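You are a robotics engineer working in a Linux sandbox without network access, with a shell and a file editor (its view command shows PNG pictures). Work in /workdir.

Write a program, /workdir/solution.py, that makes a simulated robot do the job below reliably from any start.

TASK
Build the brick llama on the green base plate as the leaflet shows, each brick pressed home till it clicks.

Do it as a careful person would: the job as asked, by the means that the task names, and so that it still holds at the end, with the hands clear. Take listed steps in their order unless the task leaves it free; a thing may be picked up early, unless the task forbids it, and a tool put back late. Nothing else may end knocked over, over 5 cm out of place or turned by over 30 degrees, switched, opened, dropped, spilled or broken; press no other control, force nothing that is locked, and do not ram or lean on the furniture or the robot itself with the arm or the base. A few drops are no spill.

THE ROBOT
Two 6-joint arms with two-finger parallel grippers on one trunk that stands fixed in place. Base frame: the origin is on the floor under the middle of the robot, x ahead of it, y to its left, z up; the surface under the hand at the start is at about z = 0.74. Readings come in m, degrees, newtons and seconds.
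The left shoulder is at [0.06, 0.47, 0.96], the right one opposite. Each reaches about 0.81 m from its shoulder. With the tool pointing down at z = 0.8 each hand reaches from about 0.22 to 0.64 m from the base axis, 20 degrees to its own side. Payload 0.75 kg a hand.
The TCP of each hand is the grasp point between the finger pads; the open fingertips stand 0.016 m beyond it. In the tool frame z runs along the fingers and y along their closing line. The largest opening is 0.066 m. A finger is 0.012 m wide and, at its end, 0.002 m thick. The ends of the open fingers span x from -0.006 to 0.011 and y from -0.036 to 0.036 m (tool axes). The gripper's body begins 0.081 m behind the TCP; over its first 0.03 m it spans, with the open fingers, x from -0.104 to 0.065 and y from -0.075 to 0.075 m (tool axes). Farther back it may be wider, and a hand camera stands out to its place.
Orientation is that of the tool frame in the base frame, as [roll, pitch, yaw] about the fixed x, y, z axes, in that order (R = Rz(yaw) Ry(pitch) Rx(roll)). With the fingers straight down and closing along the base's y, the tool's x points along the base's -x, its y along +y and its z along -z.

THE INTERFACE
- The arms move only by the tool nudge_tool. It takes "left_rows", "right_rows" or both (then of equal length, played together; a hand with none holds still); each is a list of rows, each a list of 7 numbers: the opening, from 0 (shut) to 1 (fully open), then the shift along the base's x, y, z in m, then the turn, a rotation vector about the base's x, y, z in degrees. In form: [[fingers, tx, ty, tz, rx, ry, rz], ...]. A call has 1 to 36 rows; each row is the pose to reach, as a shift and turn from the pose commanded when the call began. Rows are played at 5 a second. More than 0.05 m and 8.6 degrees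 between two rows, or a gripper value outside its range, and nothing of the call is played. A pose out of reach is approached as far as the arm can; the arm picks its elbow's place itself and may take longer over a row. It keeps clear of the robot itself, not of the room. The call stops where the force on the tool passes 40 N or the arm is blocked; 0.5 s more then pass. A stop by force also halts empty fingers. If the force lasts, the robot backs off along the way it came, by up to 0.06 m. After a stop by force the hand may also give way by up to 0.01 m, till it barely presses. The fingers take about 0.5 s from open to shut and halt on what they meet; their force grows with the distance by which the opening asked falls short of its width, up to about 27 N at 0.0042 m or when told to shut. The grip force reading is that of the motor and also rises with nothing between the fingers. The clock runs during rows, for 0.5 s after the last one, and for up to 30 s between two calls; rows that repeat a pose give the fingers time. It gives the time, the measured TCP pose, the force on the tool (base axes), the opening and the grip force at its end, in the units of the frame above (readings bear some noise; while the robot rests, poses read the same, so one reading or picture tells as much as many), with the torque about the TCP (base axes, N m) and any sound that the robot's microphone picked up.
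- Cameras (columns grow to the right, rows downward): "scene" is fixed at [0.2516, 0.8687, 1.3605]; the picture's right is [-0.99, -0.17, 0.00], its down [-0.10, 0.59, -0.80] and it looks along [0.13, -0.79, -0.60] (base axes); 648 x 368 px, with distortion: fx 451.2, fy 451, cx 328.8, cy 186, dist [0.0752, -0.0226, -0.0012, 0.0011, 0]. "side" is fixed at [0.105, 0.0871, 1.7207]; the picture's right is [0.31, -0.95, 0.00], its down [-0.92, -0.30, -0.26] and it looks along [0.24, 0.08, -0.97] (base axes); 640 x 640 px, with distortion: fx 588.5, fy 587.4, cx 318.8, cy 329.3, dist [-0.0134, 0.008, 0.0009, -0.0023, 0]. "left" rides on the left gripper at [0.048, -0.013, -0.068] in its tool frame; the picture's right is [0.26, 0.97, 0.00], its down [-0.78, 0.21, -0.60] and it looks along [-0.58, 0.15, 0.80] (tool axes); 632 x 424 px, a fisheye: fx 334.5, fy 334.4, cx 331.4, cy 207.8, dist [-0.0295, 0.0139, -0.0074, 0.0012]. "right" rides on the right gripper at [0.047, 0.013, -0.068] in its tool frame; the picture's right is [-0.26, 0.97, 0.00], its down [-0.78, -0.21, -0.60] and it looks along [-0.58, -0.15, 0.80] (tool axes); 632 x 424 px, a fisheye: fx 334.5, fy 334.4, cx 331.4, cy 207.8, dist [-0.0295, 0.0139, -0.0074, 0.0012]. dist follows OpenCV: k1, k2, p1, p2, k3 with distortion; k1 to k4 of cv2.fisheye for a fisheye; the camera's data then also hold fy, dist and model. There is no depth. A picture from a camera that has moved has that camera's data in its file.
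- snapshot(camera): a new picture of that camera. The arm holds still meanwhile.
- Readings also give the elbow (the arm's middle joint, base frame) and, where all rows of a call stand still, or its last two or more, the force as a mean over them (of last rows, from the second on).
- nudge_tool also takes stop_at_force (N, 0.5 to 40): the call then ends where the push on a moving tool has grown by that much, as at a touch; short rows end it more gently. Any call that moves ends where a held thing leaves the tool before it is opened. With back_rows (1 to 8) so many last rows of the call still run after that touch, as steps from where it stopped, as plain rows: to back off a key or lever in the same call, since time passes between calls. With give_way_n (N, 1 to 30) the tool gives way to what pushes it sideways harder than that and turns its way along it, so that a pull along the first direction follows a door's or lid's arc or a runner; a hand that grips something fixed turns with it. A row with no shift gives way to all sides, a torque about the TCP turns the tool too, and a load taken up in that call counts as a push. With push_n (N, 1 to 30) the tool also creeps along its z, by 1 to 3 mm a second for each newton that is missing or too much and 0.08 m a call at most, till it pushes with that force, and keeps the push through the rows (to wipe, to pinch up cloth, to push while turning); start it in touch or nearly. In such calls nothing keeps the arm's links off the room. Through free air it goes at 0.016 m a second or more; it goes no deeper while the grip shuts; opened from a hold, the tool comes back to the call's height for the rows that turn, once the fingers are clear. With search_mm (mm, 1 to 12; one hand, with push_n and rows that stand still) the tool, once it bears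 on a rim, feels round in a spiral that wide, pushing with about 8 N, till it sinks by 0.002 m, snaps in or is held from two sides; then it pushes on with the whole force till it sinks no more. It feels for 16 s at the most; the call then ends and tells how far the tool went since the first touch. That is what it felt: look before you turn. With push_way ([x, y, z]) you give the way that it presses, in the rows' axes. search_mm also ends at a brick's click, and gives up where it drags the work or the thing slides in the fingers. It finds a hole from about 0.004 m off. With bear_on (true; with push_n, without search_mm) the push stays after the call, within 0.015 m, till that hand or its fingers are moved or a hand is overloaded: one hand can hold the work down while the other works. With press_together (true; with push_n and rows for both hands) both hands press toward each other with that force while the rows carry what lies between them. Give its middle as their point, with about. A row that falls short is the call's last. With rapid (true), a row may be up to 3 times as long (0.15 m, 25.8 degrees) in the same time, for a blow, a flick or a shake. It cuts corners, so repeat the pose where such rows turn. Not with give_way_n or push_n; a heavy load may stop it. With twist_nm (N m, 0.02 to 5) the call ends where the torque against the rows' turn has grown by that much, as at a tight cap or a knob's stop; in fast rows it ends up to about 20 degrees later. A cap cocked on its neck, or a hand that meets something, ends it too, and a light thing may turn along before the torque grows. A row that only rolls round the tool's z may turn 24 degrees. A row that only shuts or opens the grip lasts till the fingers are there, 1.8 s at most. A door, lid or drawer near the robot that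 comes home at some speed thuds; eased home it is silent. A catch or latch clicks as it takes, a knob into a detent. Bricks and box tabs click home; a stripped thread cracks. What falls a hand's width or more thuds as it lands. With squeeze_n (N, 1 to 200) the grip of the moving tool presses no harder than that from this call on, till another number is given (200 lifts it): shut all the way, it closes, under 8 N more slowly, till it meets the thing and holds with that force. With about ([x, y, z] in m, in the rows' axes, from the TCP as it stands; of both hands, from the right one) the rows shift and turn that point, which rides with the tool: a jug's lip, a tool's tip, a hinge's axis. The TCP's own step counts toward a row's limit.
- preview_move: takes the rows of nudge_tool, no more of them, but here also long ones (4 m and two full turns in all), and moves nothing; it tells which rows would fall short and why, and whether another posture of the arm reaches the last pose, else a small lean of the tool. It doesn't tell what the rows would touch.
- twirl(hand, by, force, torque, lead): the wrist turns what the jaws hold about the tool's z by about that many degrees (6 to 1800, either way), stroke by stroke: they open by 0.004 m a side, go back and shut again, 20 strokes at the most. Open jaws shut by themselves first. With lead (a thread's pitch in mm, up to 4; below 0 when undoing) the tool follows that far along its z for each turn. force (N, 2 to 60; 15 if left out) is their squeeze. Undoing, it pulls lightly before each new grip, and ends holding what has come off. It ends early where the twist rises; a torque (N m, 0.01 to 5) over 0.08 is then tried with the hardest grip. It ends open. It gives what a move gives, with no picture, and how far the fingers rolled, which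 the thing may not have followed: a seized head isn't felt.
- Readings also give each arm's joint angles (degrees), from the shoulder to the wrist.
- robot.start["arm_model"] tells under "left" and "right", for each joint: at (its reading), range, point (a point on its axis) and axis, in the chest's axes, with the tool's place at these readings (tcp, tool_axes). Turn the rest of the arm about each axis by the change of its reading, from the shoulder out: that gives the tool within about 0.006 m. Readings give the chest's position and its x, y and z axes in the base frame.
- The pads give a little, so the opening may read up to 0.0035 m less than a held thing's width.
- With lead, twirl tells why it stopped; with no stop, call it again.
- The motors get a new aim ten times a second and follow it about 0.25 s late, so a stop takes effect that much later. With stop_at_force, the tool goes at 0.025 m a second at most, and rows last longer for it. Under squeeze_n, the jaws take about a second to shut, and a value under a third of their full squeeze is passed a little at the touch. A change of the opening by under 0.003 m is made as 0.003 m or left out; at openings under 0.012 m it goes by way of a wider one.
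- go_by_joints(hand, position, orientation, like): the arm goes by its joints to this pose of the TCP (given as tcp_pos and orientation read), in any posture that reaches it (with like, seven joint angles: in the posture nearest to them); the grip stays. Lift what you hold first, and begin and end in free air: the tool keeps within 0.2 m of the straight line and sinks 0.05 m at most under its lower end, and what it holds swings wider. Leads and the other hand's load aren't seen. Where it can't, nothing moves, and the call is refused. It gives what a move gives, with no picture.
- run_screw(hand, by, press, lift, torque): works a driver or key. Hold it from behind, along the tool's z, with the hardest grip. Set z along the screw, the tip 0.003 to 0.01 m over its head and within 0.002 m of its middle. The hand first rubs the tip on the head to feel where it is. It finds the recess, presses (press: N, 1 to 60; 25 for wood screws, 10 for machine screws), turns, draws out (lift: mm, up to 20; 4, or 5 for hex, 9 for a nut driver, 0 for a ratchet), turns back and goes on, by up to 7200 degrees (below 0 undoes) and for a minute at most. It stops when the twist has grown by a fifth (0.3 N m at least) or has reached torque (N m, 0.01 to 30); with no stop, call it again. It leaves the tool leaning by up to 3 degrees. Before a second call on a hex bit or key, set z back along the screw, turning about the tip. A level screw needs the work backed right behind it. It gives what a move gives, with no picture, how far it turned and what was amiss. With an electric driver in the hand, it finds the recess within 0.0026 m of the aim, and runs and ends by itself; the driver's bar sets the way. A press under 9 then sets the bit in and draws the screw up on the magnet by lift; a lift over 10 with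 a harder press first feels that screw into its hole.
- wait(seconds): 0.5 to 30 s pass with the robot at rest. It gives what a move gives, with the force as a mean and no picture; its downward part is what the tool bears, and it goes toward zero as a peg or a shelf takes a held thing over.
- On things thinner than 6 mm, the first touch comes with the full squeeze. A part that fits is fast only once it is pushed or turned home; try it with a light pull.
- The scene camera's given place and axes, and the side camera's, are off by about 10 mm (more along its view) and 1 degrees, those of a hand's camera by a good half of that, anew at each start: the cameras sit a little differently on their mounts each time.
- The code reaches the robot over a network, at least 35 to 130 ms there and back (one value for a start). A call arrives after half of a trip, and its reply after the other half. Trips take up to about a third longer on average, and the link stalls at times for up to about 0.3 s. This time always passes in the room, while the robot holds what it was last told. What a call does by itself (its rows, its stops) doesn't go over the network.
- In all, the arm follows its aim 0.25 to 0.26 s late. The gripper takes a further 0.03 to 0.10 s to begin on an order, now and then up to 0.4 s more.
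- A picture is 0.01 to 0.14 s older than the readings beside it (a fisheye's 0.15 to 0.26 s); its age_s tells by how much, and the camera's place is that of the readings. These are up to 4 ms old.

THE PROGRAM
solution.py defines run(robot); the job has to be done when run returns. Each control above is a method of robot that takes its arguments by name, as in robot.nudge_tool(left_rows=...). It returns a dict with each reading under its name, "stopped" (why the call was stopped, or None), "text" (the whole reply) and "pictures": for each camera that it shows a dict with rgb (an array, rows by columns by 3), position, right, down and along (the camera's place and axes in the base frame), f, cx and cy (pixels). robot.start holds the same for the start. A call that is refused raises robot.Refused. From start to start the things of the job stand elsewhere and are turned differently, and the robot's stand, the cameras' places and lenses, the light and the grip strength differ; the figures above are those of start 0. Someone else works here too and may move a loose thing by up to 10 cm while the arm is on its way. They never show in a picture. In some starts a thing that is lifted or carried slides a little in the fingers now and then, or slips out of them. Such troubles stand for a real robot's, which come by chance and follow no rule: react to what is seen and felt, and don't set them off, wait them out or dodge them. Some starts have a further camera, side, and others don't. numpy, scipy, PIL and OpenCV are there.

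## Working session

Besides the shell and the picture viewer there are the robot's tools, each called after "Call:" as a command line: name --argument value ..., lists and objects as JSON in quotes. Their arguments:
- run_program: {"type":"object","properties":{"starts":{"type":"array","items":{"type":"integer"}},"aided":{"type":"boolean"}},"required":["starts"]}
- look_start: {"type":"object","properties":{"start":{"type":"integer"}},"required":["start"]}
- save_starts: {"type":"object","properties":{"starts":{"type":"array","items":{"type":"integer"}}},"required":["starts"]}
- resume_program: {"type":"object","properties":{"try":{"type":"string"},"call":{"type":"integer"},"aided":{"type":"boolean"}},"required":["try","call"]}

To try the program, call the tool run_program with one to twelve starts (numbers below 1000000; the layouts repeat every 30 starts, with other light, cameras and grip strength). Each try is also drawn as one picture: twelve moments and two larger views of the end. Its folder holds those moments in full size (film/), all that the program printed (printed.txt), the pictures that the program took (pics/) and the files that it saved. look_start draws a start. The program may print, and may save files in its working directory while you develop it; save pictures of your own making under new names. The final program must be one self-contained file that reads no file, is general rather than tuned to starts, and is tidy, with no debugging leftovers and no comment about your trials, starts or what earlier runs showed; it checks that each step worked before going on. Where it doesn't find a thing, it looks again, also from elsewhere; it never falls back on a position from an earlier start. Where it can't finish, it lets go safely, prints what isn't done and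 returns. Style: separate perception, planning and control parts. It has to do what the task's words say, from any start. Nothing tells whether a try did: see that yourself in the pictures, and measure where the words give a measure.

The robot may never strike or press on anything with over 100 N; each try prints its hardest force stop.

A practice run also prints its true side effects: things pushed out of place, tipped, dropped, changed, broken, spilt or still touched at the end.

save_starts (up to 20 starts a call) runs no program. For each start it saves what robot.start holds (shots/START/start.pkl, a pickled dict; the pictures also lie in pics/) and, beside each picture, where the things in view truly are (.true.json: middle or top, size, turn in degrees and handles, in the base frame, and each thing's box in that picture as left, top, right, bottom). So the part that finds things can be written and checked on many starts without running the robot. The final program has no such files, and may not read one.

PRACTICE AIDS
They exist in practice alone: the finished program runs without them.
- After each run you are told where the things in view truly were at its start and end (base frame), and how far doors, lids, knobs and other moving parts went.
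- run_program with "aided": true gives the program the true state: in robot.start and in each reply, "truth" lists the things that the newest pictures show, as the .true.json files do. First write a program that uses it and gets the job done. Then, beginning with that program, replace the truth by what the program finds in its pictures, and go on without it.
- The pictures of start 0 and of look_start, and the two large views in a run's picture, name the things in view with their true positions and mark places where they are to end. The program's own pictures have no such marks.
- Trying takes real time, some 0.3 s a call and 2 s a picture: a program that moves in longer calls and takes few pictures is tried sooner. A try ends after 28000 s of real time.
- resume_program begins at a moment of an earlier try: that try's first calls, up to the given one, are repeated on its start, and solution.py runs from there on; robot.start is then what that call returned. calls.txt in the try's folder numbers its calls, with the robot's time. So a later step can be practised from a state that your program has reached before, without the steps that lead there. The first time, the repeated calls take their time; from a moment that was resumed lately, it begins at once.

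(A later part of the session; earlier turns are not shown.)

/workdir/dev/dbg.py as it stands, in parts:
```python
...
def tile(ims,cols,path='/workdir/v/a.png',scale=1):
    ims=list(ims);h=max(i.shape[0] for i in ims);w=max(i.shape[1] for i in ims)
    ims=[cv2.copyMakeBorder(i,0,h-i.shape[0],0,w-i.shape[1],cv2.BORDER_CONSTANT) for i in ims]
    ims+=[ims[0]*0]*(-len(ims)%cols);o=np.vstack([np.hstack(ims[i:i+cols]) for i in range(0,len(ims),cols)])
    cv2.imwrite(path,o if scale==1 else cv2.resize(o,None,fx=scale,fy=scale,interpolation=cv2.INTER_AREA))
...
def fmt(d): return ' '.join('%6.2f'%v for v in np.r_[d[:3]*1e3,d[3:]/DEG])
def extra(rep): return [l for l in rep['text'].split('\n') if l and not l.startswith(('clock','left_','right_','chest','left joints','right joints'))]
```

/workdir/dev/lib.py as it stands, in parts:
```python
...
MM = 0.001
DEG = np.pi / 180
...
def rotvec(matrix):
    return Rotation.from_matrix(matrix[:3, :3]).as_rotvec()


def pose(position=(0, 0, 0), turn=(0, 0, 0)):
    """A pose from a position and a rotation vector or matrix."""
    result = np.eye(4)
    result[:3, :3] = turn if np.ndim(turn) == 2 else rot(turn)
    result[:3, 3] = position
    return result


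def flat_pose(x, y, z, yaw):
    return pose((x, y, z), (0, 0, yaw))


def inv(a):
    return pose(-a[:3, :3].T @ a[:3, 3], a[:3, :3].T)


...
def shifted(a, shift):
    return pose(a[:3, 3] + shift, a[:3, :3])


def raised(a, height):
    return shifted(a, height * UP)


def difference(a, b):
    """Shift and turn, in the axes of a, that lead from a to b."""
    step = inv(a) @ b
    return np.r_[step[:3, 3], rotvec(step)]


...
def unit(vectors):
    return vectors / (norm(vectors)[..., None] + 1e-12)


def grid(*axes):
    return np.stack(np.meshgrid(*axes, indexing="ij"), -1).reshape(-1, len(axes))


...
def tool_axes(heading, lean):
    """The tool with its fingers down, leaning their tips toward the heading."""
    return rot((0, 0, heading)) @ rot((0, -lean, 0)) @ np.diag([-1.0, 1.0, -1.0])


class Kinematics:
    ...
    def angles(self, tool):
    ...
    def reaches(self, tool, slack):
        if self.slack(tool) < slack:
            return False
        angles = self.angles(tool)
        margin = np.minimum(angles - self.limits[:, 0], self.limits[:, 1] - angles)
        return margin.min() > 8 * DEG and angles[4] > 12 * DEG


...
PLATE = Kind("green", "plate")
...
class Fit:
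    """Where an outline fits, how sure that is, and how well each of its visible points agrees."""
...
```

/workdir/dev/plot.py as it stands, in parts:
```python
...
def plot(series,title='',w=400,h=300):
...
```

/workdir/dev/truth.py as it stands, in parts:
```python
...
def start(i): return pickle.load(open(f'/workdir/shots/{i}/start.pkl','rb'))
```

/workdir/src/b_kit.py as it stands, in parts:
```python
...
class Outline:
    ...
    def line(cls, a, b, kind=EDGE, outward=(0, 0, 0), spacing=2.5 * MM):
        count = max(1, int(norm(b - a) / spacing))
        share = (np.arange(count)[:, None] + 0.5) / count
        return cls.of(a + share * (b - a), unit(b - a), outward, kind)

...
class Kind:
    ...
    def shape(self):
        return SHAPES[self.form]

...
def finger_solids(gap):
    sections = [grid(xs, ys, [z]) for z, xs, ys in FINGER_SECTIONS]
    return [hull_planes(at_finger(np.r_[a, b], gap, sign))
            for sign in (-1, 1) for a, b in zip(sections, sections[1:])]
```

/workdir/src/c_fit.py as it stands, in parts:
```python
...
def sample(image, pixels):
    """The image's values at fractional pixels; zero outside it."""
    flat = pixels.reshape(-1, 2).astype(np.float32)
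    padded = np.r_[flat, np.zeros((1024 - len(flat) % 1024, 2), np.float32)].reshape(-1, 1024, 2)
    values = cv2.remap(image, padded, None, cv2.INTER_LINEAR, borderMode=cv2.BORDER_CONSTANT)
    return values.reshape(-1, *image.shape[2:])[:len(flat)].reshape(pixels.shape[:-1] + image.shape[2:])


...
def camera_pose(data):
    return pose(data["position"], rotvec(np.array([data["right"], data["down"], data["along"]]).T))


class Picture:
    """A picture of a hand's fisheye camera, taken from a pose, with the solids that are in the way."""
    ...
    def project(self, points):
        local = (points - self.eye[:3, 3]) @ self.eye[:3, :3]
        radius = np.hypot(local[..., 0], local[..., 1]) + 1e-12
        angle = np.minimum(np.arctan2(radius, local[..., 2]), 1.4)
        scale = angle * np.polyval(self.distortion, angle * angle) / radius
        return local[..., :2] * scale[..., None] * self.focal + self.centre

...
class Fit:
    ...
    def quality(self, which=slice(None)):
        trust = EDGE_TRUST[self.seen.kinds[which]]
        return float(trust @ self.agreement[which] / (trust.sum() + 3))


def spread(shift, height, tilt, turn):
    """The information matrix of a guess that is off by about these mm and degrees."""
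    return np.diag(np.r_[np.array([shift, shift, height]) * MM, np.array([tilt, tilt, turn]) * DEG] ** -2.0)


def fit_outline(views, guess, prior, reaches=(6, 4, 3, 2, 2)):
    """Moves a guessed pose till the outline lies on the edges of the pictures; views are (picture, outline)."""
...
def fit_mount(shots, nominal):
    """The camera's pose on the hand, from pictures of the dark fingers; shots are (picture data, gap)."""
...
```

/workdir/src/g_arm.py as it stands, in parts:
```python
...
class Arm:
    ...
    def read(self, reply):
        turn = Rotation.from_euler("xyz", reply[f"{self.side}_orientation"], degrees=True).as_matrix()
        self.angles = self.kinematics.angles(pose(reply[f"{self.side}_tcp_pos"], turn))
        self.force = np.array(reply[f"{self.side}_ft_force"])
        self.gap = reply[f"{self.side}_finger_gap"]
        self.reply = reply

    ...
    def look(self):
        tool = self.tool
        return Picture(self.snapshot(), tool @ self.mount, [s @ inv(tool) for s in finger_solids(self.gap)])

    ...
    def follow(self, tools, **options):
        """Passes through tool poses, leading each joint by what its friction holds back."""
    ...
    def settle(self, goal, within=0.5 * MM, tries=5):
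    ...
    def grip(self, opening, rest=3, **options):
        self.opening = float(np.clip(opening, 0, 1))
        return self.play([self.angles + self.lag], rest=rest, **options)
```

View /workdir/v/a.png

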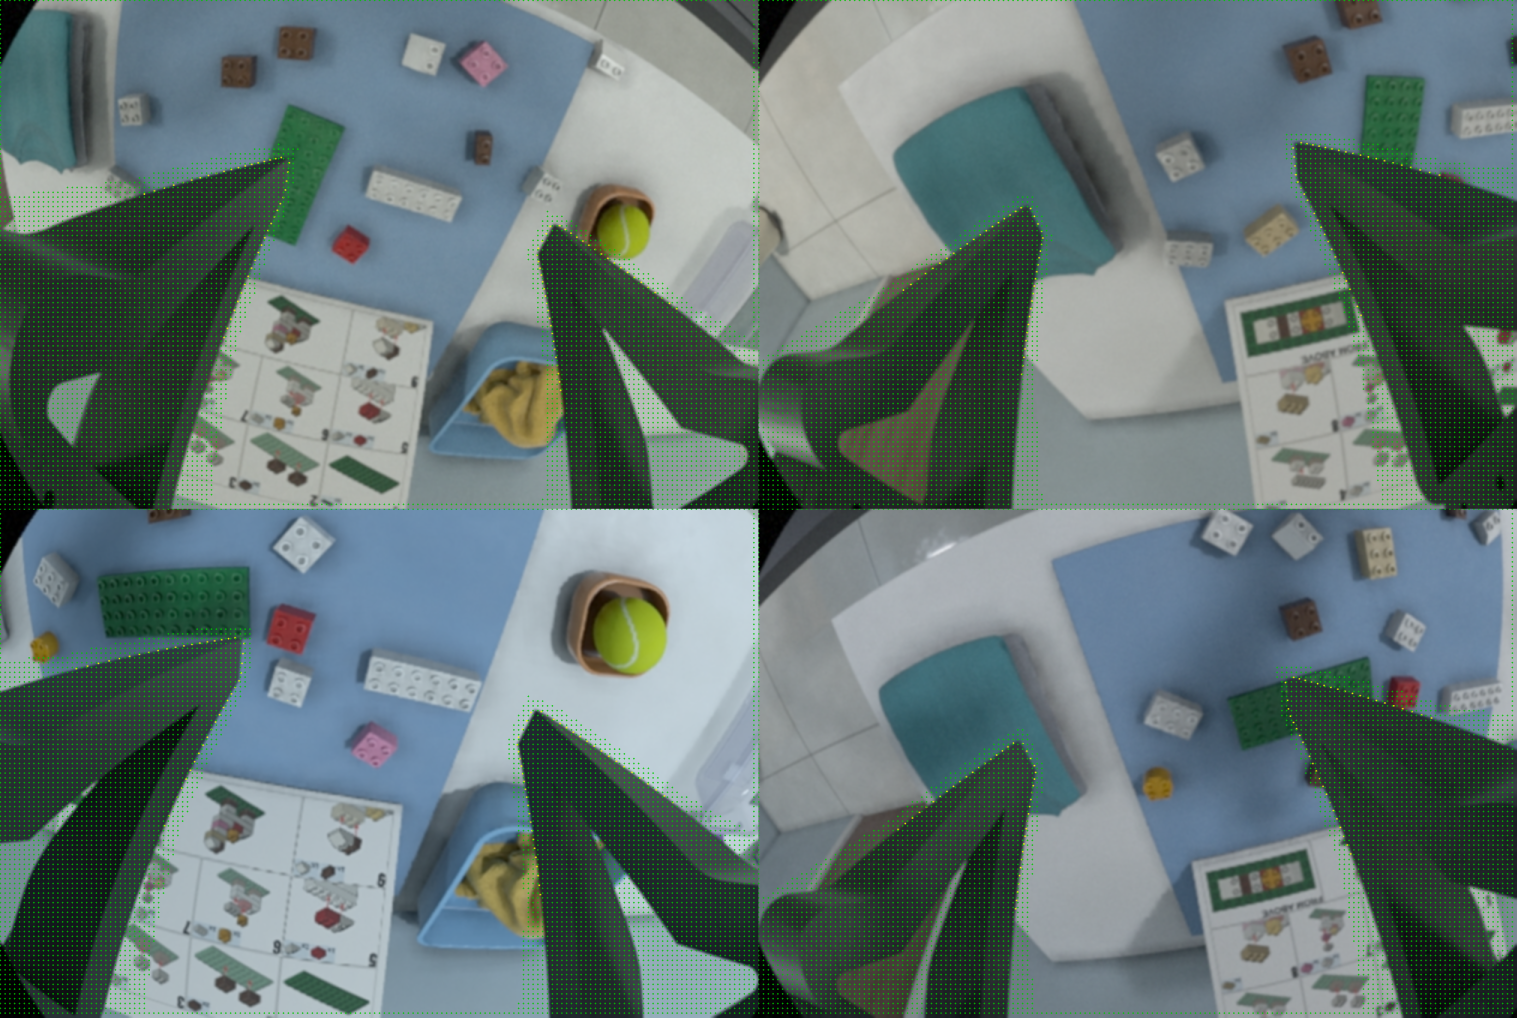

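```bash
cd /workdir; python3 dev/cal2.py 2>&1 | head -12; sed -n 1,60p runs/005_start0/printed.txt | cut -c1-200 | head -20
```

```text
joints+plate xy yaw rms mm [3.39 1.9  0.64] deg [0.38 0.16 0.12] 
  dq [-0.58  0.69 -0.87  1.71  0.5   1.13] mount [-5169.69 -2840.86  -997.15] [-0.  0. -0.] plate [-2.5  -1.96 -0.  ] [ 0.    0.   -0.68] sag [0. 0. 0.]
+mount rms mm [0.31 0.22 0.34] deg [0.18 0.15 0.06] 
  dq [-0.46  0.45 -0.77  2.09  0.56  5.95] mount [-1.59 -3.84 -0.08] [-0.35 -2.57  3.76] plate [ -1.11   3.82 -68.13] [-0.    0.   -0.37] sag [0. 0. 0.]
+z rms mm [0.31 0.21 0.29] deg [0.18 0.15 0.07] 
  dq [-0.47  0.54 -0.76  2.09  0.47  5.77] mount [-1.68 -4.26  0.33] [-0.36 -2.47  3.62] plate [-1.16  3.82 -1.51] [ 0.    0.   -0.38] sag [0. 0. 0.]
+sag rms mm [0.31 0.22 0.3 ] deg [0.17 0.14 0.07] 
  dq [-0.47  0.48 -1.    2.09  0.42  5.2 ] mount [-2.15 -4.95  1.14] [-0.39 -2.14  3.16] plate [-1.26  3.85 -3.1 ] [ -40.91 -613.93   -0.38] sag [-0.22 -0.84 -0.9 ]
all rms mm [0.26 0.22 0.3 ] deg [0.16 0.14 0.07] 
  dq [-0.49  1.04 -0.85  1.98  0.37  1.49] mount [-5.55 -4.94  1.43] [-0.41  0.09  0.25] plate [-0.37  2.59 -7.76] [-0.34 -0.29 -0.42] sag [-0.09 -0.16 -1.72]
SH [(3.4, np.float64(0.505)), (3.8, np.float64(0.528)), (4.2, np.float64(0.542)), (4.6, np.float64(0.543)), (5, np.float64(0.533))]
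RO [(4.3, np.float64(0.485)), (4.5, np.float64(0.53)), (4.7, np.float64(0.544)), (4.9, np.float64(0.517)), (5.1, np.float64(0.471))]
l [0.3583 0.248  0.981 ] err [-1.7 -2.   1. ] [ 0.2  0.3 -0.1] F [ 3.   -3.    1.4   0.03  0.12  0.01] 0.0659 1.4 
r [ 0.3593 -0.0795  0.9726] err [-0.7  0.5 -7.4] [-1.2  2.6  0.4] F [ 5.6   6.1  -0.5  -0.11  0.    0.03] 0.0659 4.8 
l [0.356  0.1443 0.8825] err [-4.   4.3  2.5] [ 0.1 -0.1 -0.1] F [-4.    4.6   0.4   0.07  0.14 -0.01] 0.0659 6.9 
l [0.3563 0.1439 0.8827] err [-3.7  3.9  2.7] [ 0.1 -0.1 -0.2] F [-2.5   3.6   0.1   0.11  0.05 -0.01] 0.0301 8.6 
l [0.3568 0.1435 0.8823] err [-3.2  3.5  2.3] [-0.  -0.2 -0.2] F [-2.4   3.4   0.9   0.1   0.1  -0.04] 0.0 10.3 
l [0.3568 0.1424 0.8819] err [-3.2  2.4  1.9] [-0.5  0.4  0.1] F [-4.1   3.4  -0.3  -0.14 -0.05  0.04] 0.0301 12.9 
l [0.3574 0.1418 0.8817] err [-2.6  1.8  1.7] [-0.2  1.   0.3] F [-1.    2.1   2.    0.05  0.02 -0.02] 0.0659 15.6 
l [0.357  0.1425 0.8818] err [-3.   2.5  1.8] [-0.1  1.3 -0.2] F [-4.9   3.8  -0.1  -0.08 -0.12 -0.02] 0.0301 17.2 
l [0.3574 0.1421 0.8817] err [-2.6  2.1  1.7] [-0.2  1.2 -0.2] F [-0.4   0.5   1.1   0.15  0.05 -0.03] 0.0 18.8 
l [0.3574 0.1429 0.8798] err [-2.6  2.9 -0.2] [ 1.1 -0.1 -0.2] F [-4.2   4.2  -0.2  -0.13 -0.04  0.  ] 0.0301 24.4 
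r [ 0.3021 -0.2978  1.0053] err [2.1 2.2 5.3] [0.7 0.3 0.5] F [ 4.7   3.4   0.3   0.06 -0.12  0.  ] 0.0659 27.9 
l [0.4991 0.1528 0.8344] err [-5.2  1.4  0.3] [-0.2  0.2 -0. ] F [-7.4   4.7   0.4   0.07  0.05 -0.02] 0.0659 30.8 
l [0.4897 0.1253 0.9025] err [-2.4  2.2 -0.4] [ 0.7 -0.2 -0.3] F [-8.2   9.3  -0.8  -0.17 -0.07 -0.04] 0.0659 33.6 
l [0.5335 0.1787 0.9151] err [-2.8  1.1 -0.6] [ 0.6 -0.2  0. ] F [-8.    3.9  -1.9   0.07 -0.08  0.01] 0.0659 35.7 
l [0.5207 0.1996 0.8834] err [-4.2  1.7 -0.7] [ 0.   1.6 -0.2] F [-8.7   3.4   0.4   0.03 -0.14  0.12] 0.0659 40.9 
l [0.4926 0.1251 0.896 ] err [-2.5  3.  -1.1] [0.4 1.8 0.5] F [-8.5   8.2  -1.2  -0.08 -0.1  -0.03] 0.0659 43.3 
l [0.454  0.249  0.9171] err [ -2.8   0.1 -11. ] [ 0.2  2.3 -0.9] F [ 6.7  -2.   -0.8   0.05  0.11 -0.12] 0.0659 46.9 
l [0.4856 0.1435 0.8432] err [-3.   4.9 -0.3] [-0.1 -0.2 -0.2] F [-5.2   5.2  -0.1  -0.12 -0.07 -0.02] 0.0659 50.2 
l [0.4846 0.1575 0.8986] err [ -5.1   2.2 -20.3] [ 0.9  3.1 -0. ] F [-0.7   1.4  -4.1  -0.04 -0.16  0.04] 0.0659 53.6 
l [0.4841 0.1451 0.8893] err [-2.9  2.3 -0.1] [-0.3  0.3  0. ] F [-5.8   5.7  -0.1  -0.11 -0.08  0.  ] 0.0659 56.4 
```

```bash
cd /workdir; cat > dev/exp.py <<'EOF'
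from dbg import *
LOG=[]
class DArm(Arm):
    verbose=True
    def play(s,aims,rest=0,**kw):
        a0=s.angles.copy();l0=s.lag.copy();ok=super().play(aims,rest,**kw)
        LOG.append(dict(kind='move',side=s.side,a0=a0,l0=l0,aim=aims[-1],a=s.angles.copy(),F=s.force,gap=s.gap,text=s.reply['text'],kw=kw))
        if s.verbose: print(s.side[0],np.round(s.tool[:3,3]*1e3,1),'lag',((aims[-1]-s.angles)/DEG),'F',s.force,s.gap,s.reply[s.side+'_grasp_force'],s.reply['clock'],extra(s.reply) or '')
        return ok
    def snapshot(s):
        rep=s.robot.snapshot(camera=s.side);d=rep['pictures'][s.side];s.truth=rep.get('truth');s.data=d
        LOG.append(dict(kind='pic',side=s.side,tag=getattr(s,'tag',''),a=s.angles.copy(),gap=s.gap,pic=d,truth=s.truth,offsets=s.offsets.copy(),mount=s.mount.copy()))
        return d
def save(): pickle.dump(LOG,open('log.pkl','wb'))
def picture(e,kin,offsets=None,mount=None):
    tool=kin.tool(e['a']+(e['offsets'] if offsets is None else offsets));return Picture(e['pic'],tool@(e['mount'] if mount is None else mount),[s@inv(tool) for s in finger_solids(e['gap'])])
def calibrate(arm,obs,plate):
    m0=arm.mount
    def res(x):
        P=plate@flat_pose(*x[12:16]);m=m0@pose(x[6:9],x[9:12])
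        r=[difference(P,arm.kinematics.tool(a+x[:6])@m@o)/np.r_[[0.4*MM]*3,[0.25*DEG]*3] for a,o in obs]
        return np.r_[np.ravel(r),x[:6]/(2*DEG),x[6:9]/(0.7*MM),x[9:12]/(0.3*DEG),x[14]/(1*MM)]
    s=least_squares(res,np.r_[arm.offsets,np.zeros(10)],loss='soft_l1',x_scale=0.01);x=s.x
    arm.offsets=x[:6];arm.mount=m0@pose(x[6:9],x[9:12]);print('cal',x[:6]/DEG,fmt(x[6:12]),x[12:15]*1e3,'rms',s.fun[:6*len(obs)].reshape(-1,6).std(0))
    return plate@flat_pose(*x[12:16])
def search(pic,outline,T,r=0.008):
    fs=[fit_outline([(pic,outline)],shifted(T,[dx,dy,0]),spread(8,4,2,3),(8,6,4,3,2,2)) for dx in(-r,0,r) for dy in(-r,0,r)]
    return max(fs,key=Fit.quality)
def tool_at(p,heading,lean=0): return pose(p,tool_axes(heading*DEG,lean*DEG))
def setup(robot,plate,side='left',offs=(-0.46,0.6,-0.8,2.05,0.5,2)):
    A=DArm(robot,side);A.offsets=np.array(offs)*DEG;A.verbose=False
    A.follow(A.line(tool_at((0.40,0.16,0.88),0)));shots=[]
    for g in(1,0.72,0.48,0.25,0.0):
        A.grip(g);A.tag='fingers';shots.append((A.snapshot(),A.gap))
    nom=A.mount
    for sel in([0],[0,2],[0,3],[0,1,2,3],[2],[3]):
        m,q=fit_mount([shots[i] for i in sel],nom);print('mount',sel,fmt(difference(np.eye(4),m@inv(nom))),q)
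    A.mount,q=fit_mount(shots[:4],nom);A.grip(1);obs=[];A.tag='cal'
    for p,h,l in[((0.47,0.14,0.86),0,0),((0.48,0.10,0.85),-45,0),((0.48,0.19,0.88),35,0),((0.51,0.14,0.84),0,15),((0.45,0.16,0.90),-20,-10)]:
        A.follow(A.line(tool_at(p,h,l)),rest=2);pic=A.look();f=search(pic,PLATE.shape.outline,plate);print('plate',f.quality(),fmt(difference(plate,f.place)))
        obs.append((A.angles.copy(),inv(pic.eye)@f.place))
    plate=calibrate(A,obs,plate);A.verbose=True
    return A,plate
EOF
cat > solution.py <<'EOF'
import sys; sys.path.insert(0,'/workdir/dev')
from exp import *
def run(robot):
    try: main(robot)
    finally: save()
def main(robot):
    A,plate=setup(robot,flat_pose(0.509,0.143,0.746,171*DEG))
    pickle.dump((A.offsets,A.mount,plate),open('/workdir/dev/cal0.pkl','wb'))
    A.grip(0.3)
    T=tool_at((0.40,0.18,0.80),0);A.follow(A.line(T),rest=1);A.settle(raised(T,-0.028))
    A.tag='touch'
    for z in list(np.arange(0.767,0.7575,-0.001))+list(np.arange(0.756,0.735,-0.003)):
        g=A.kinematics.angles(tool_at((0.40,0.18,z),0))-A.offsets
        if z>0.7665: lag=np.clip(A.lag,-A.SLOP,A.SLOP);base=A.angles+lag-g
        A.lag=getattr(A,'aim',A.angles+lag)-A.angles;A.aim=g+base
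        print(round(z,4),end=' ');A.play([A.aim],rest=3)
        if z<0.7575 or abs(z-0.765)<1e-4: A.look()
        if A.force[2]>26 or A.force[2]<-26: break
    A.play([A.kinematics.angles(T)-A.offsets],rest=1)
    A.grip(1)
EOF
```

```text
(no output)
```

Call:
run_program --starts '[0]' --aided true

```text
start 0: the program ran to its end; ended at 63 s after 58 calls; force stops 0; side effects: none; picture: runs/007_start0/film.png
truly, at the start (base frame, m): green base plate middle [0.509, 0.143, 0.751], turned 171.0 degrees; brown two-by-two brick middle [0.399, 0.068, 0.758], turned -172.0 degrees; brown two-by-two brick middle [0.36, 0.121, 0.758], turned 7.0 degrees; white two-by-two brick middle [0.282, -0.053, 0.758], turned 20.0 degrees; white two-by-two brick middle [0.461, -0.059, 0.758], turned -169.0 degrees; white two-by-six brick middle [0.484, 0.274, 0.758], turned 88.0 degrees; white two-by-two sloped brick middle [0.341, 0.238, 0.758], turned -89.0 degrees; red two-by-two brick middle [0.568, 0.225, 0.758], turned -22.0 degrees; white two-by-three brick middle [0.566, -0.081, 0.758], turned 69.0 degrees; yellow round brick middle [0.287, 0.06, 0.758], turned -114.0 degrees; pink two-by-two brick middle [0.331, 0.294, 0.758], turned 152.0 degrees; white two-by-two brick middle [0.431, 0.406, 0.756], turned 171.0 degrees; beige two-by-three brick middle [0.567, 0.008, 0.758], turned 119.0 degrees; white two-by-two sloped brick middle [0.273, 0.419, 0.752], turned 176.0 degrees; brown one-by-two brick middle [0.413, 0.325, 0.758], turned -163.0 degrees; folded teal t-shirt middle [0.455, -0.24, 0.771], turned -89.0 degrees
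truly, at the end (base frame, m): green base plate middle [0.509, 0.143, 0.751], turned 171.0 degrees; brown two-by-two brick middle [0.399, 0.068, 0.758], turned -172.0 degrees; brown two-by-two brick middle [0.36, 0.121, 0.758], turned 7.0 degrees; white two-by-two brick middle [0.282, -0.053, 0.758], turned 20.0 degrees; white two-by-two brick middle [0.461, -0.059, 0.758], turned -169.0 degrees; white two-by-six brick middle [0.484, 0.274, 0.758], turned 88.0 degrees; white two-by-two sloped brick middle [0.341, 0.238, 0.758], turned -89.0 degrees; red two-by-two brick middle [0.568, 0.225, 0.758], turned -22.0 degrees; white two-by-three brick middle [0.566, -0.081, 0.758], turned 69.0 degrees; yellow round brick middle [0.287, 0.06, 0.758], turned -114.0 degrees; pink two-by-two brick middle [0.331, 0.294, 0.758], turned 152.0 degrees; white two-by-two brick middle [0.431, 0.406, 0.756], turned 171.0 degrees; beige two-by-three brick middle [0.567, 0.008, 0.758], turned 119.0 degrees; white two-by-two sloped brick middle [0.273, 0.419, 0.752], turned 176.0 degrees; brown one-by-two brick middle [0.413, 0.325, 0.758], turned -163.0 degrees; blue play board middle [0.565, 0.15, 0.743], turned -90.0 degrees
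.2 182.1 769.8] lag [ 0.17  1.21 -1.24 -0.42  0.82  0.53] F [-4.5  3.3  1.9] 0.0195 0.0 31.8 
l [399.4 180.1 772.4] lag [ 0.16  0.98 -0.1  -0.13 -0.57 -0.05] F [-5.   4.8  1.8] 0.0195 0.1 32.8 
l [397.7 179.8 770.9] lag [ 0.19 -1.15  0.25  0.32 -0.19 -0.62] F [ 4.9 -4.2 -4. ] 0.0195 0.0 33.8 
l [400.2 179.1 772.4] lag [ 0.11 -1.15 -0.25  0.43 -0.26 -0.38] F [ 0.   0.5 -3.3] 0.0195 0.0 34.7 
0.767 l [400.4 178.7 772.9] lag [ 0.13 -1.03 -0.27  0.15 -0.06 -0.13] F [ 0.   0.1 -3.8] 0.0195 0.1 36.1 
0.766 l [402.1 177.9 774.1] lag [ 0.07 -0.87 -0.01  0.14 -0.19 -0.08] F [-1.4  0.9 -2.8] 0.0195 0.1 37.4 
0.765 l [402.8 178.3 774.6] lag [ 0.01 -0.69  0.01  0.04 -0.32  0.02] F [ 0.9 -0.4 -1.4] 0.0195 0.0 38.8 
0.764 l [403.3 178.  775.1] lag [-0.03 -0.56  0.11  0.13 -0.49 -0.08] F [ 0.   0.3 -1.3] 0.0195 0.1 40.2 
0.763 l [404.1 177.5 775.6] lag [-0.04 -0.37  0.11  0.13 -0.39 -0.1 ] F [ 0.2 -1.  -1.1] 0.0195 0.1 41.6 
0.762 l [404.5 177.2 775.8] lag [-0.03 -0.23  0.17  0.03 -0.51 -0.02] F [-0.1 -0.1 -0.7] 0.0195 0.0 43.0 
0.761 l [405.  176.8 776.2] lag [-0.06 -0.05  0.14  0.12 -0.46 -0.11] F [ 0.8 -1.1 -1.1] 0.0195 0.0 44.3 
0.76 l [405.8 176.2 776.3] lag [-0.06  0.02  0.29  0.12 -0.53 -0.12] F [-1.   0.2 -0.9] 0.0195 0.0 45.7 
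0.759 l [406.3 175.9 776.4] lag [-0.07  0.21  0.17  0.12 -0.33 -0.13] F [ 0.4 -1.6  0.2] 0.0195 0.1 47.0 
0.758 l [406.6 176.  776.5] lag [-0.11  0.33  0.22  0.12 -0.49 -0.16] F [-0.8 -0.1  0.5] 0.0195 0.2 48.4 
0.756 l [407.3 175.4 776.6] lag [-0.1   0.6   0.2   0.11 -0.46 -0.17] F [ 1.2 -1.   1.8] 0.0195 0.1 49.8 
0.753 l [408.2 174.6 776.5] lag [-0.07  0.98  0.18  0.01 -0.46 -0.07] F [-0.3  0.   0.7] 0.0195 0.1 51.2 
0.75 l [409.1 173.7 775.2] lag [-0.08  1.2   0.16  0.09 -0.31 -0.05] F [-0.4 -0.4  2.9] 0.0195 0.1 52.6 
0.747 l [409.  173.8 772.7] lag [-0.08  1.31  0.07  0.1  -0.33 -0.06] F [-1.2  0.8  2.3] 0.0195 0.0 54.0 
0.744 l [409.2 174.  769.4] lag [-0.11  1.3   0.02  0.1  -0.28 -0.1 ] F [-1.3  1.1  1.7] 0.0195 0.0 55.5 
0.741 l [409.1 174.1 766.5] lag [-0.09  1.26  0.15  0.01 -0.57 -0.01] F [-3.   2.1  2.6] 0.0195 0.0 56.9 
0.738 l [409.2 174.  764. ] lag [-0.12  1.36  0.07  0.11 -0.52 -0.11] F [-1.6  1.2  2.6] 0.0195 0.0 58.3 
0.735 l [409.6 173.8 761.5] lag [-0.13  1.46 -0.    0.11 -0.41 -0.13] F [-2.9  2.7  6.3] 0.0194 0.0 59.7 
l [399.  182.1 789.6] lag [-0.19 -1.44  0.21  0.19  0.17 -0.01] F [-0.7  0.7 -3.9] 0.0195 0.0 61.0 
l [399.7 181.8 791.2] lag [-0.18 -1.4   0.51  0.1  -0.24  0.05] F [ 2.5 -2.8 -2.9] 0.0659 0.0 62.7
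```

```bash
cd /workdir; head -20 runs/007_start0/printed.txt | cut -c1-200; cat runs/007_start0/calls.txt | sed -n 25,40p | cut -c1-300
```

```text
mount [0]   2.31  -4.47  -0.80  -0.02   0.12  -0.17 0.8209428116691049
mount [0, 2]   2.30  -4.46  -0.77   0.02   0.22  -0.15 0.733590814880456
mount [0, 3]   2.30  -4.49  -0.80  -0.04   0.21  -0.18 0.7025094929589106
mount [0, 1, 2, 3]   2.29  -4.46  -0.76   0.06   0.27  -0.15 0.7160434328812634
mount [2]   0.93  -3.26   2.94  -0.01   0.11   0.47 0.7739408967205977
mount [3]   0.63  -3.54   3.19   0.01   0.33   0.05 0.6663536285335198
plate 0.16125085362991065  -8.41  -1.96  -1.42  -4.02   2.31  -0.63
plate 0.1821096690799062   7.34   8.72   1.60  -1.54   1.52  -4.05
plate 0.16873831915335946  -1.94  -0.69  -2.22  -1.01   1.62  -1.61
plate 0.15184969266265017  -1.17   0.25   0.34   0.31   0.11   0.28
plate 0.6389430597040546  10.16  -6.74   1.42  -2.58   1.24  -5.27
cal [-0.   -2.19  4.78  0.34 -1.81  5.51]   0.84   0.73  -1.96   0.05  -0.14  -0.18 [18.81 -3.97 -0.96] rms [14.64 10.82  3.97  4.92  3.13  8.2 ]
l [437.8 167.  896.5] lag [-0.12  0.53  0.24  0.42 -0.55 -0.24] F [-1.6  1.1  1.5] 0.0195 0.0 28.2 
l [399.6 182.1 798.8] lag [-0.06 -1.25  0.43 -0.54 -0.49  0.32] F [ 5.9 -4.5 -1.9] 0.0195 0.1 29.7 
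l [398.9 181.3 770.5] lag [ 0.19  1.29 -0.31 -0.43  0.7   0.56] F [ 0.9 -0.7  1.9] 0.0195 0.0 30.9 
l [398.2 182.1 769.8] lag [ 0.17  1.21 -1.24 -0.42  0.82  0.53] F [-4.5  3.3  1.9] 0.0195 0.0 31.8 
l [399.4 180.1 772.4] lag [ 0.16  0.98 -0.1  -0.13 -0.57 -0.05] F [-5.   4.8  1.8] 0.0195 0.1 32.8 
l [397.7 179.8 770.9] lag [ 0.19 -1.15  0.25  0.32 -0.19 -0.62] F [ 4.9 -4.2 -4. ] 0.0195 0.0 33.8 
l [400.2 179.1 772.4] lag [ 0.11 -1.15 -0.25  0.43 -0.26 -0.38] F [ 0.   0.5 -3.3] 0.0195 0.0 34.7 
0.767 l [400.4 178.7 772.9] lag [ 0.13 -1.03 -0.27  0.15 -0.06 -0.13] F [ 0.   0.1 -3.8] 0.0195 0.1 36.1 
25 30.9 s nudge_tool
26 31.8 s nudge_tool
27 32.8 s nudge_tool
28 33.8 s nudge_tool
29 34.7 s nudge_tool
30 36.1 s nudge_tool
31 37.4 s nudge_tool
32 38.8 s nudge_tool
33 38.9 s snapshot
34 40.2 s nudge_tool
35 41.6 s nudge_tool
36 43.0 s nudge_tool
37 44.3 s nudge_tool
38 45.7 s nudge_tool
39 47.0 s nudge_tool
40 48.4 s nudge_tool
```

```bash
cd /workdir; cat dev/plot.py; ls runs/006_start0 runs/006_start0/*; cat runs/006_start0/printed.txt | head -5; ls runs/007_start0; git -C /workdir status 2>&1 | head -2
```

```text
import numpy as np,cv2
COL=[(200,0,0),(0,0,220),(0,150,0),(0,140,200),(160,0,160),(90,90,90)]
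def plot(series,title='',w=400,h=300):
    im=np.full((h,w,3),255,np.uint8);X=np.concatenate([s[0] for s in series]);Y=np.concatenate([s[1] for s in series]);x0,x1,y0,y1=X.min(),X.max()+1e-9,Y.min(),Y.max()+1e-9
    f=lambda x,y:(int(45+(x-x0)/(x1-x0)*(w-55)),int(h-20-(y-y0)/(y1-y0)*(h-40)))
    for v in np.linspace(y0,y1,5): cv2.line(im,f(x0,v),f(x1,v),(225,)*3);cv2.putText(im,'%.2f'%v,(0,f(x0,v)[1]+4),0,0.38,0)
    for v in np.linspace(x0,x1,5): cv2.line(im,f(v,y0),f(v,y1),(225,)*3);cv2.putText(im,'%.1f'%v,(f(v,y0)[0]-18,h-5),0,0.38,0)
    for k,(x,y) in enumerate(series):
        p=[f(a,b) for a,b in zip(x,y)];cv2.polylines(im,[np.array(p)],False,COL[k%6],1,cv2.LINE_AA)
        for a in p: cv2.circle(im,a,2,COL[k%6],-1)
    cv2.putText(im,title,(50,13),0,0.45,0);return im
runs/006_start0/calls.txt
runs/006_start0/film.png
runs/006_start0/log.pkl
runs/006_start0/printed.txt
runs/006_start0/solution.py

runs/006_start0:
calls.txt
film
film.png
log.pkl
pics
printed.txt
solution.py

runs/006_start0/film:
00_0s.png
01_13s.png
02_19s.png
03_29s.png
04_36s.png
05_49s.png
06_55s.png
07_65s.png
08_71s.png
09_83s.png
10_90s.png
11_98s.png

runs/006_start0/pics:
000_left.json
000_left.png
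000_right.json
000_right.png
000_scene.json
000_scene.png
000_side.json
000_side.png
calls.txt
film
film.png
log.pkl
pics
printed.txt
solution.py
bash: line 44: git: command not found
```

```bash
cd /workdir; cat > solution.py <<'EOF'
import sys; sys.path.insert(0,'/workdir/dev')
from exp import *
def run(robot):
    rng=np.random.default_rng(1);arms=[Arm(robot,s) for s in('left','right')];cmd=[a.tool for a in arms];log=[]
    def go(aims,n,rest):
        rows={}
        for i,(a,q) in enumerate(zip(arms,aims)):
            q0=a.kinematics.angles(cmd[i]);P=[a.kinematics.tool(q0+(q-q0)*(k+1)/n) for k in range(n)];P+=P[-1:]*rest
            rows[a.side+'_rows']=[[1,*(p-cmd[i])[:3,3],*rotvec(p[:3,:3]@cmd[i][:3,:3].T)/DEG] for p in P];cmd[i]=P[-1]
        r=robot.nudge_tool(**rows);assert not r['stopped']
        for a in arms: a.read(r)
        log.append(dict(aim=np.array(aims),q=np.array([a.angles for a in arms]),n=n,rest=rest,t=r['clock'],F=np.array([a.force for a in arms])))
    home=np.array([a.kinematics.angles(tool_at((0.42,y,0.94),h)) for a,y,h in zip(arms,(0.25,-0.25),(-30,30))])
    go(home,10,2);q=home.copy()
    for k in range(24):
        big=k%3==0
        for j in range(1 if big else 3):
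            if j==0: way=np.where(rng.random((2,6))<0.5,-1,1);way=np.where(abs(q-home)>4*DEG,-np.sign(q-home),way);step=way*(Arm.SLOP*2+rng.uniform(0.3,1,(2,6))*(4 if big else 1)*DEG)
            else: step=way*rng.uniform(0.05,0.4,(2,6))*DEG
            q=q+step;go(q,3 if j==0 else 1,0)
            if k%2==0:
                for i in range(3 if j==0 else 1): go(q,1,0)
    pickle.dump(log,open('log.pkl','wb'))
EOF
```

```text
(no output)
```

Call:
run_program --starts '[0]'

```text
start 0: the program ran to its end; ended at 96 s after 109 calls; force stops 0; side effects: none; picture: runs/008_start0/film.png
truly, at the start (base frame, m): green base plate middle [0.509, 0.143, 0.751], turned 171.0 degrees; brown two-by-two brick middle [0.399, 0.068, 0.758], turned -172.0 degrees; brown two-by-two brick middle [0.36, 0.121, 0.758], turned 7.0 degrees; white two-by-two brick middle [0.282, -0.053, 0.758], turned 20.0 degrees; white two-by-two brick middle [0.461, -0.059, 0.758], turned -169.0 degrees; white two-by-six brick middle [0.484, 0.274, 0.758], turned 88.0 degrees; white two-by-two sloped brick middle [0.341, 0.238, 0.758], turned -89.0 degrees; red two-by-two brick middle [0.568, 0.225, 0.758], turned -22.0 degrees; white two-by-three brick middle [0.566, -0.081, 0.758], turned 69.0 degrees; yellow round brick middle [0.287, 0.06, 0.758], turned -114.0 degrees; pink two-by-two brick middle [0.331, 0.294, 0.758], turned 152.0 degrees; white two-by-two brick middle [0.431, 0.406, 0.756], turned 171.0 degrees; beige two-by-three brick middle [0.567, 0.008, 0.758], turned 119.0 degrees; white two-by-two sloped brick middle [0.273, 0.419, 0.752], turned 176.0 degrees; brown one-by-two brick middle [0.413, 0.325, 0.758], turned -163.0 degrees; folded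 teal t-shirt middle [0.455, -0.24, 0.771], turned -89.0 degrees
truly, at the end (base frame, m): green base plate middle [0.509, 0.143, 0.751], turned 171.0 degrees; brown two-by-two brick middle [0.399, 0.068, 0.758], turned -172.0 degrees; brown two-by-two brick middle [0.36, 0.121, 0.758], turned 7.0 degrees; white two-by-two brick middle [0.282, -0.053, 0.758], turned 20.0 degrees; white two-by-two brick middle [0.461, -0.059, 0.758], turned -169.0 degrees; white two-by-six brick middle [0.484, 0.274, 0.758], turned 88.0 degrees; white two-by-two sloped brick middle [0.341, 0.238, 0.758], turned -89.0 degrees; red two-by-two brick middle [0.568, 0.225, 0.758], turned -22.0 degrees; white two-by-three brick middle [0.566, -0.081, 0.758], turned 69.0 degrees; yellow round brick middle [0.287, 0.06, 0.758], turned -114.0 degrees; pink two-by-two brick middle [0.331, 0.294, 0.758], turned 152.0 degrees; white two-by-two brick middle [0.431, 0.406, 0.756], turned 171.0 degrees; beige two-by-three brick middle [0.567, 0.008, 0.758], turned 119.0 degrees; white two-by-two sloped brick middle [0.273, 0.419, 0.752], turned 176.0 degrees; brown one-by-two brick middle [0.413, 0.325, 0.758], turned -163.0 degrees; folded teal t-shirt middle [0.455, -0.24, 0.771], turned -89.0 degrees
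```

```bash
cd /workdir/dev; cat > t2.py <<'EOF'
from dbg import *; from plot import *
L=pickle.load(open('/workdir/runs/008_start0/log.pkl','rb'))[:60]
t=np.array([e['t'] for e in L]);aim=np.array([e['aim'] for e in L])/DEG;q=np.array([e['q'] for e in L])/DEG
ims=[plot([(t,aim[:,0,j]-q[:,0,j]),(t,np.clip(np.r_[0,np.diff(aim[:,0,j])],-.5,.5)*(1 if j!=1 else 2))],'J%d lag(blue) step(red)'%(j+1),800,300) for j in range(6)]
tile(ims,2)
EOF
python3 t2.py
```

```text
(no output)
```

View /workdir/v/a.png

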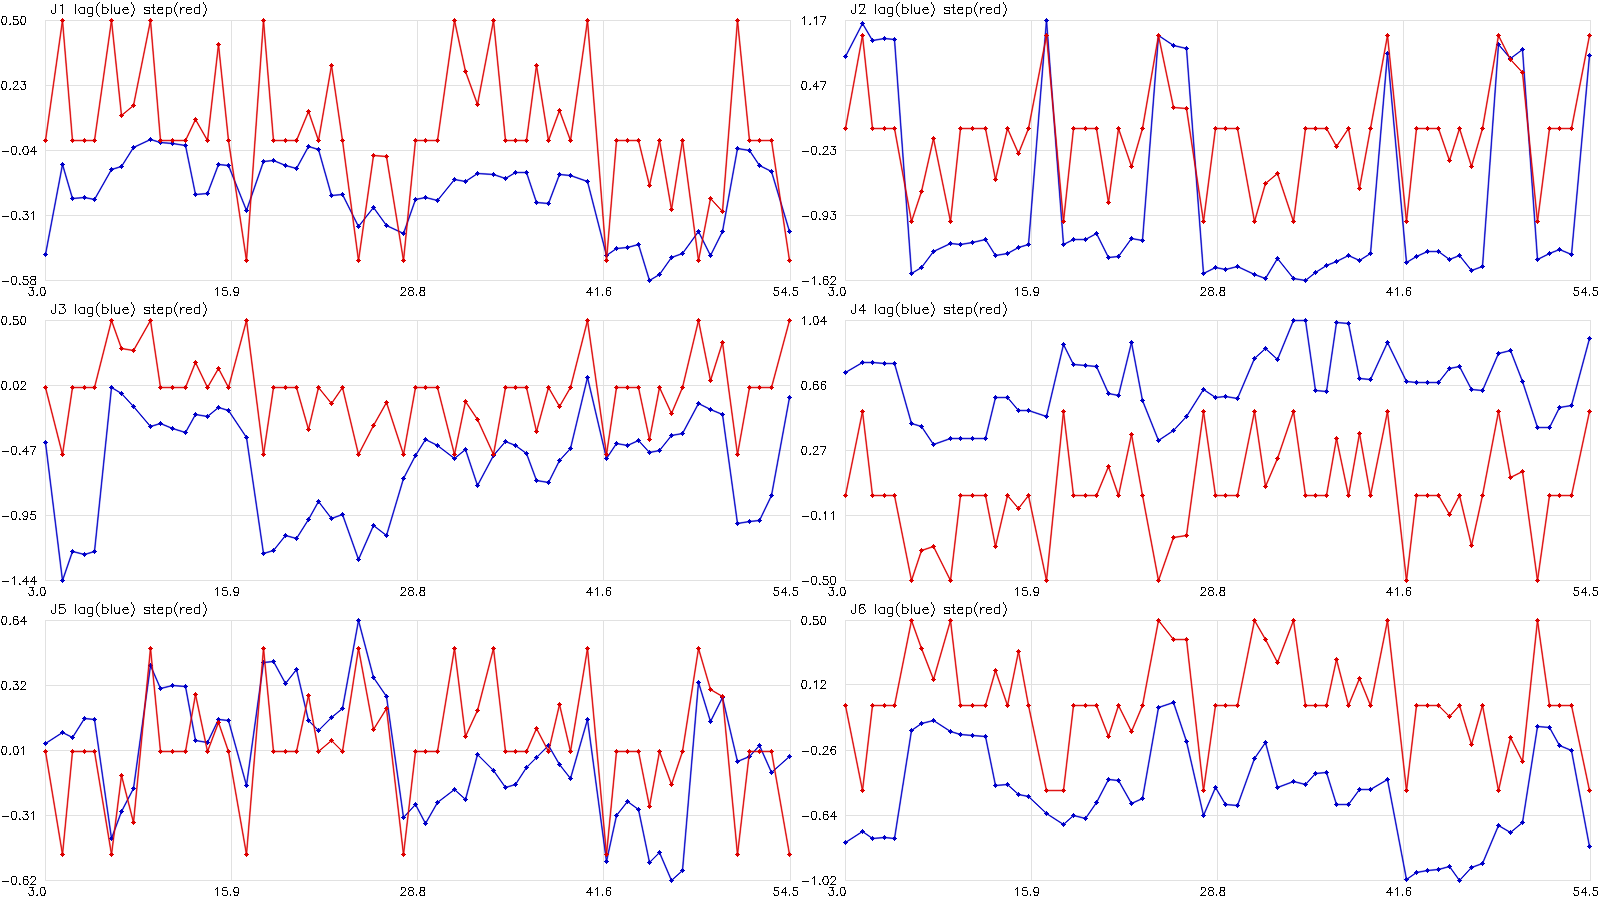

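```bash
cd /workdir/dev; cat > t3.py <<'EOF'
from dbg import *; from truth import *
def spic(i,side):
    s=start(i);T=pose(s[side+'_tcp_pos'],Rotation.from_euler('xyz',s[side+'_orientation'],degrees=True).as_matrix());d=s['pictures'][side];nom=inv(T)@camera_pose(d)
    m,q=fit_mount([(d,s[side+'_finger_gap'])],nom);return Picture(d,T@m,[b@inv(T) for b in finger_solids(s[side+'_finger_gap'])])
def rect(p,z):
    g=grid(np.arange(0.70,0.22,-0.001),np.arange(0.5,-0.28,-0.001),[z]);im=sample(p.image,p.project(g)).reshape(480,780,3)
    L=np.log(im.mean(2)+8);y,x=np.mgrid[-6:7,-6:7];r=np.hypot(x,y);inn=np.clip(2.6-r,0,1);out=np.clip(1.1-abs(r-3.9),0,1)
    R=cv2.filter2D(L,-1,out/out.sum()-inn/inn.sum())
    return (255*(im[...,::-1]/255)**0.7).astype(np.uint8),cv2.cvtColor(np.clip(R*1200,0,255).astype(np.uint8),cv2.COLOR_GRAY2BGR)
if __name__=='__main__':
    ims=[]
    for i,side in((0,'left'),(1,'right')): ims+=rect(spic(i,side),0.7696)
    tile(ims,2)
EOF
python3 t3.py
```

```text
(no output)
```

View /workdir/v/a.png

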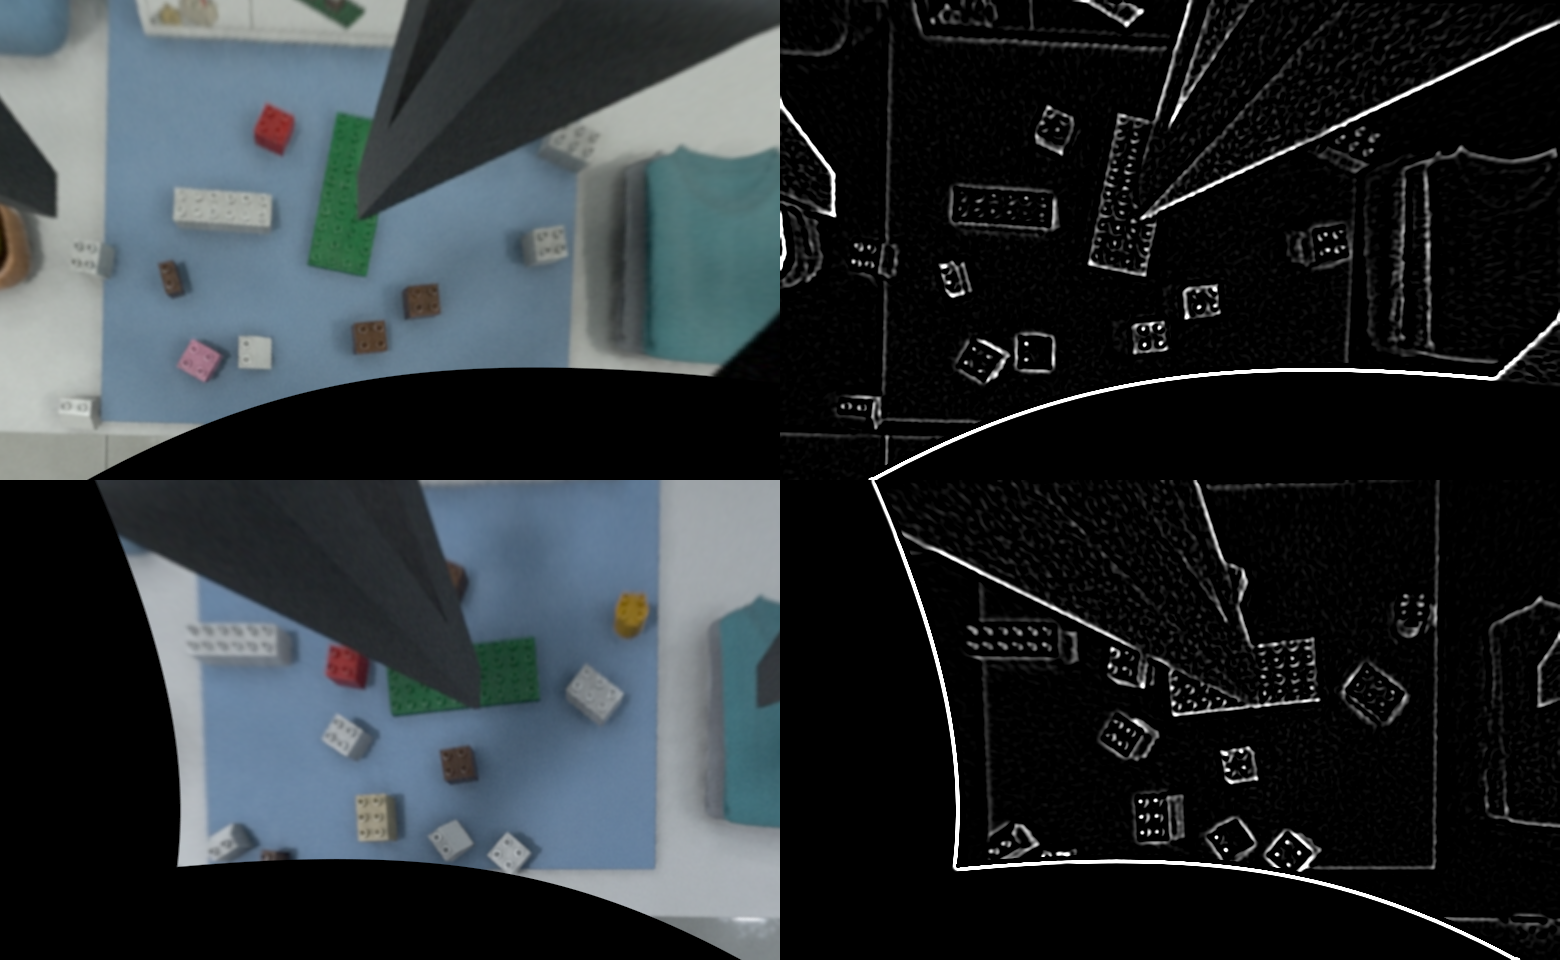

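```bash
cd /workdir; cat > solution.py <<'EOF'
import sys; sys.path.insert(0,'/workdir/dev')
from exp import *
def viewpoint(A,P,D,heading):
    ray=A.mount[:3,:3]@unit(np.array([0,-0.28,1.]))
    for lean in range(-20,31,5):
        R=tool_axes(heading*DEG,lean*DEG);T=pose(P-R@(A.mount[:3,3]+D*ray),R)
        if A.kinematics.reaches(T,0.02): return T
def run(robot):
    arms=[DArm(robot,s) for s in('left','right')];DArm.verbose=False
    def park(A): A.follow(A.line(tool_at((0.30,0.45*(1 if A.side=='left' else -1),1.02),0),0.04))
    park(arms[1])
    for A,ys in zip(arms,((0.16,0.38),(0.0,-0.2))):
        for k,(x,y) in enumerate([(x,ys[0]) for x in(0.33,0.47,0.60)]+[(x,ys[1]) for x in(0.58,0.45,0.32)]):
            T=viewpoint(A,np.array([x,y,0.76]),0.22,0)
            A.follow(A.line(T,0.04),rest=2);A.tag='survey';A.snapshot()
            if k==0:
                A.tag='fingers'
                for g in(0.6,0.25): A.grip(g);A.snapshot()
                A.opening=1
        park(A)
    save()
EOF
```

```text
(no output)
```

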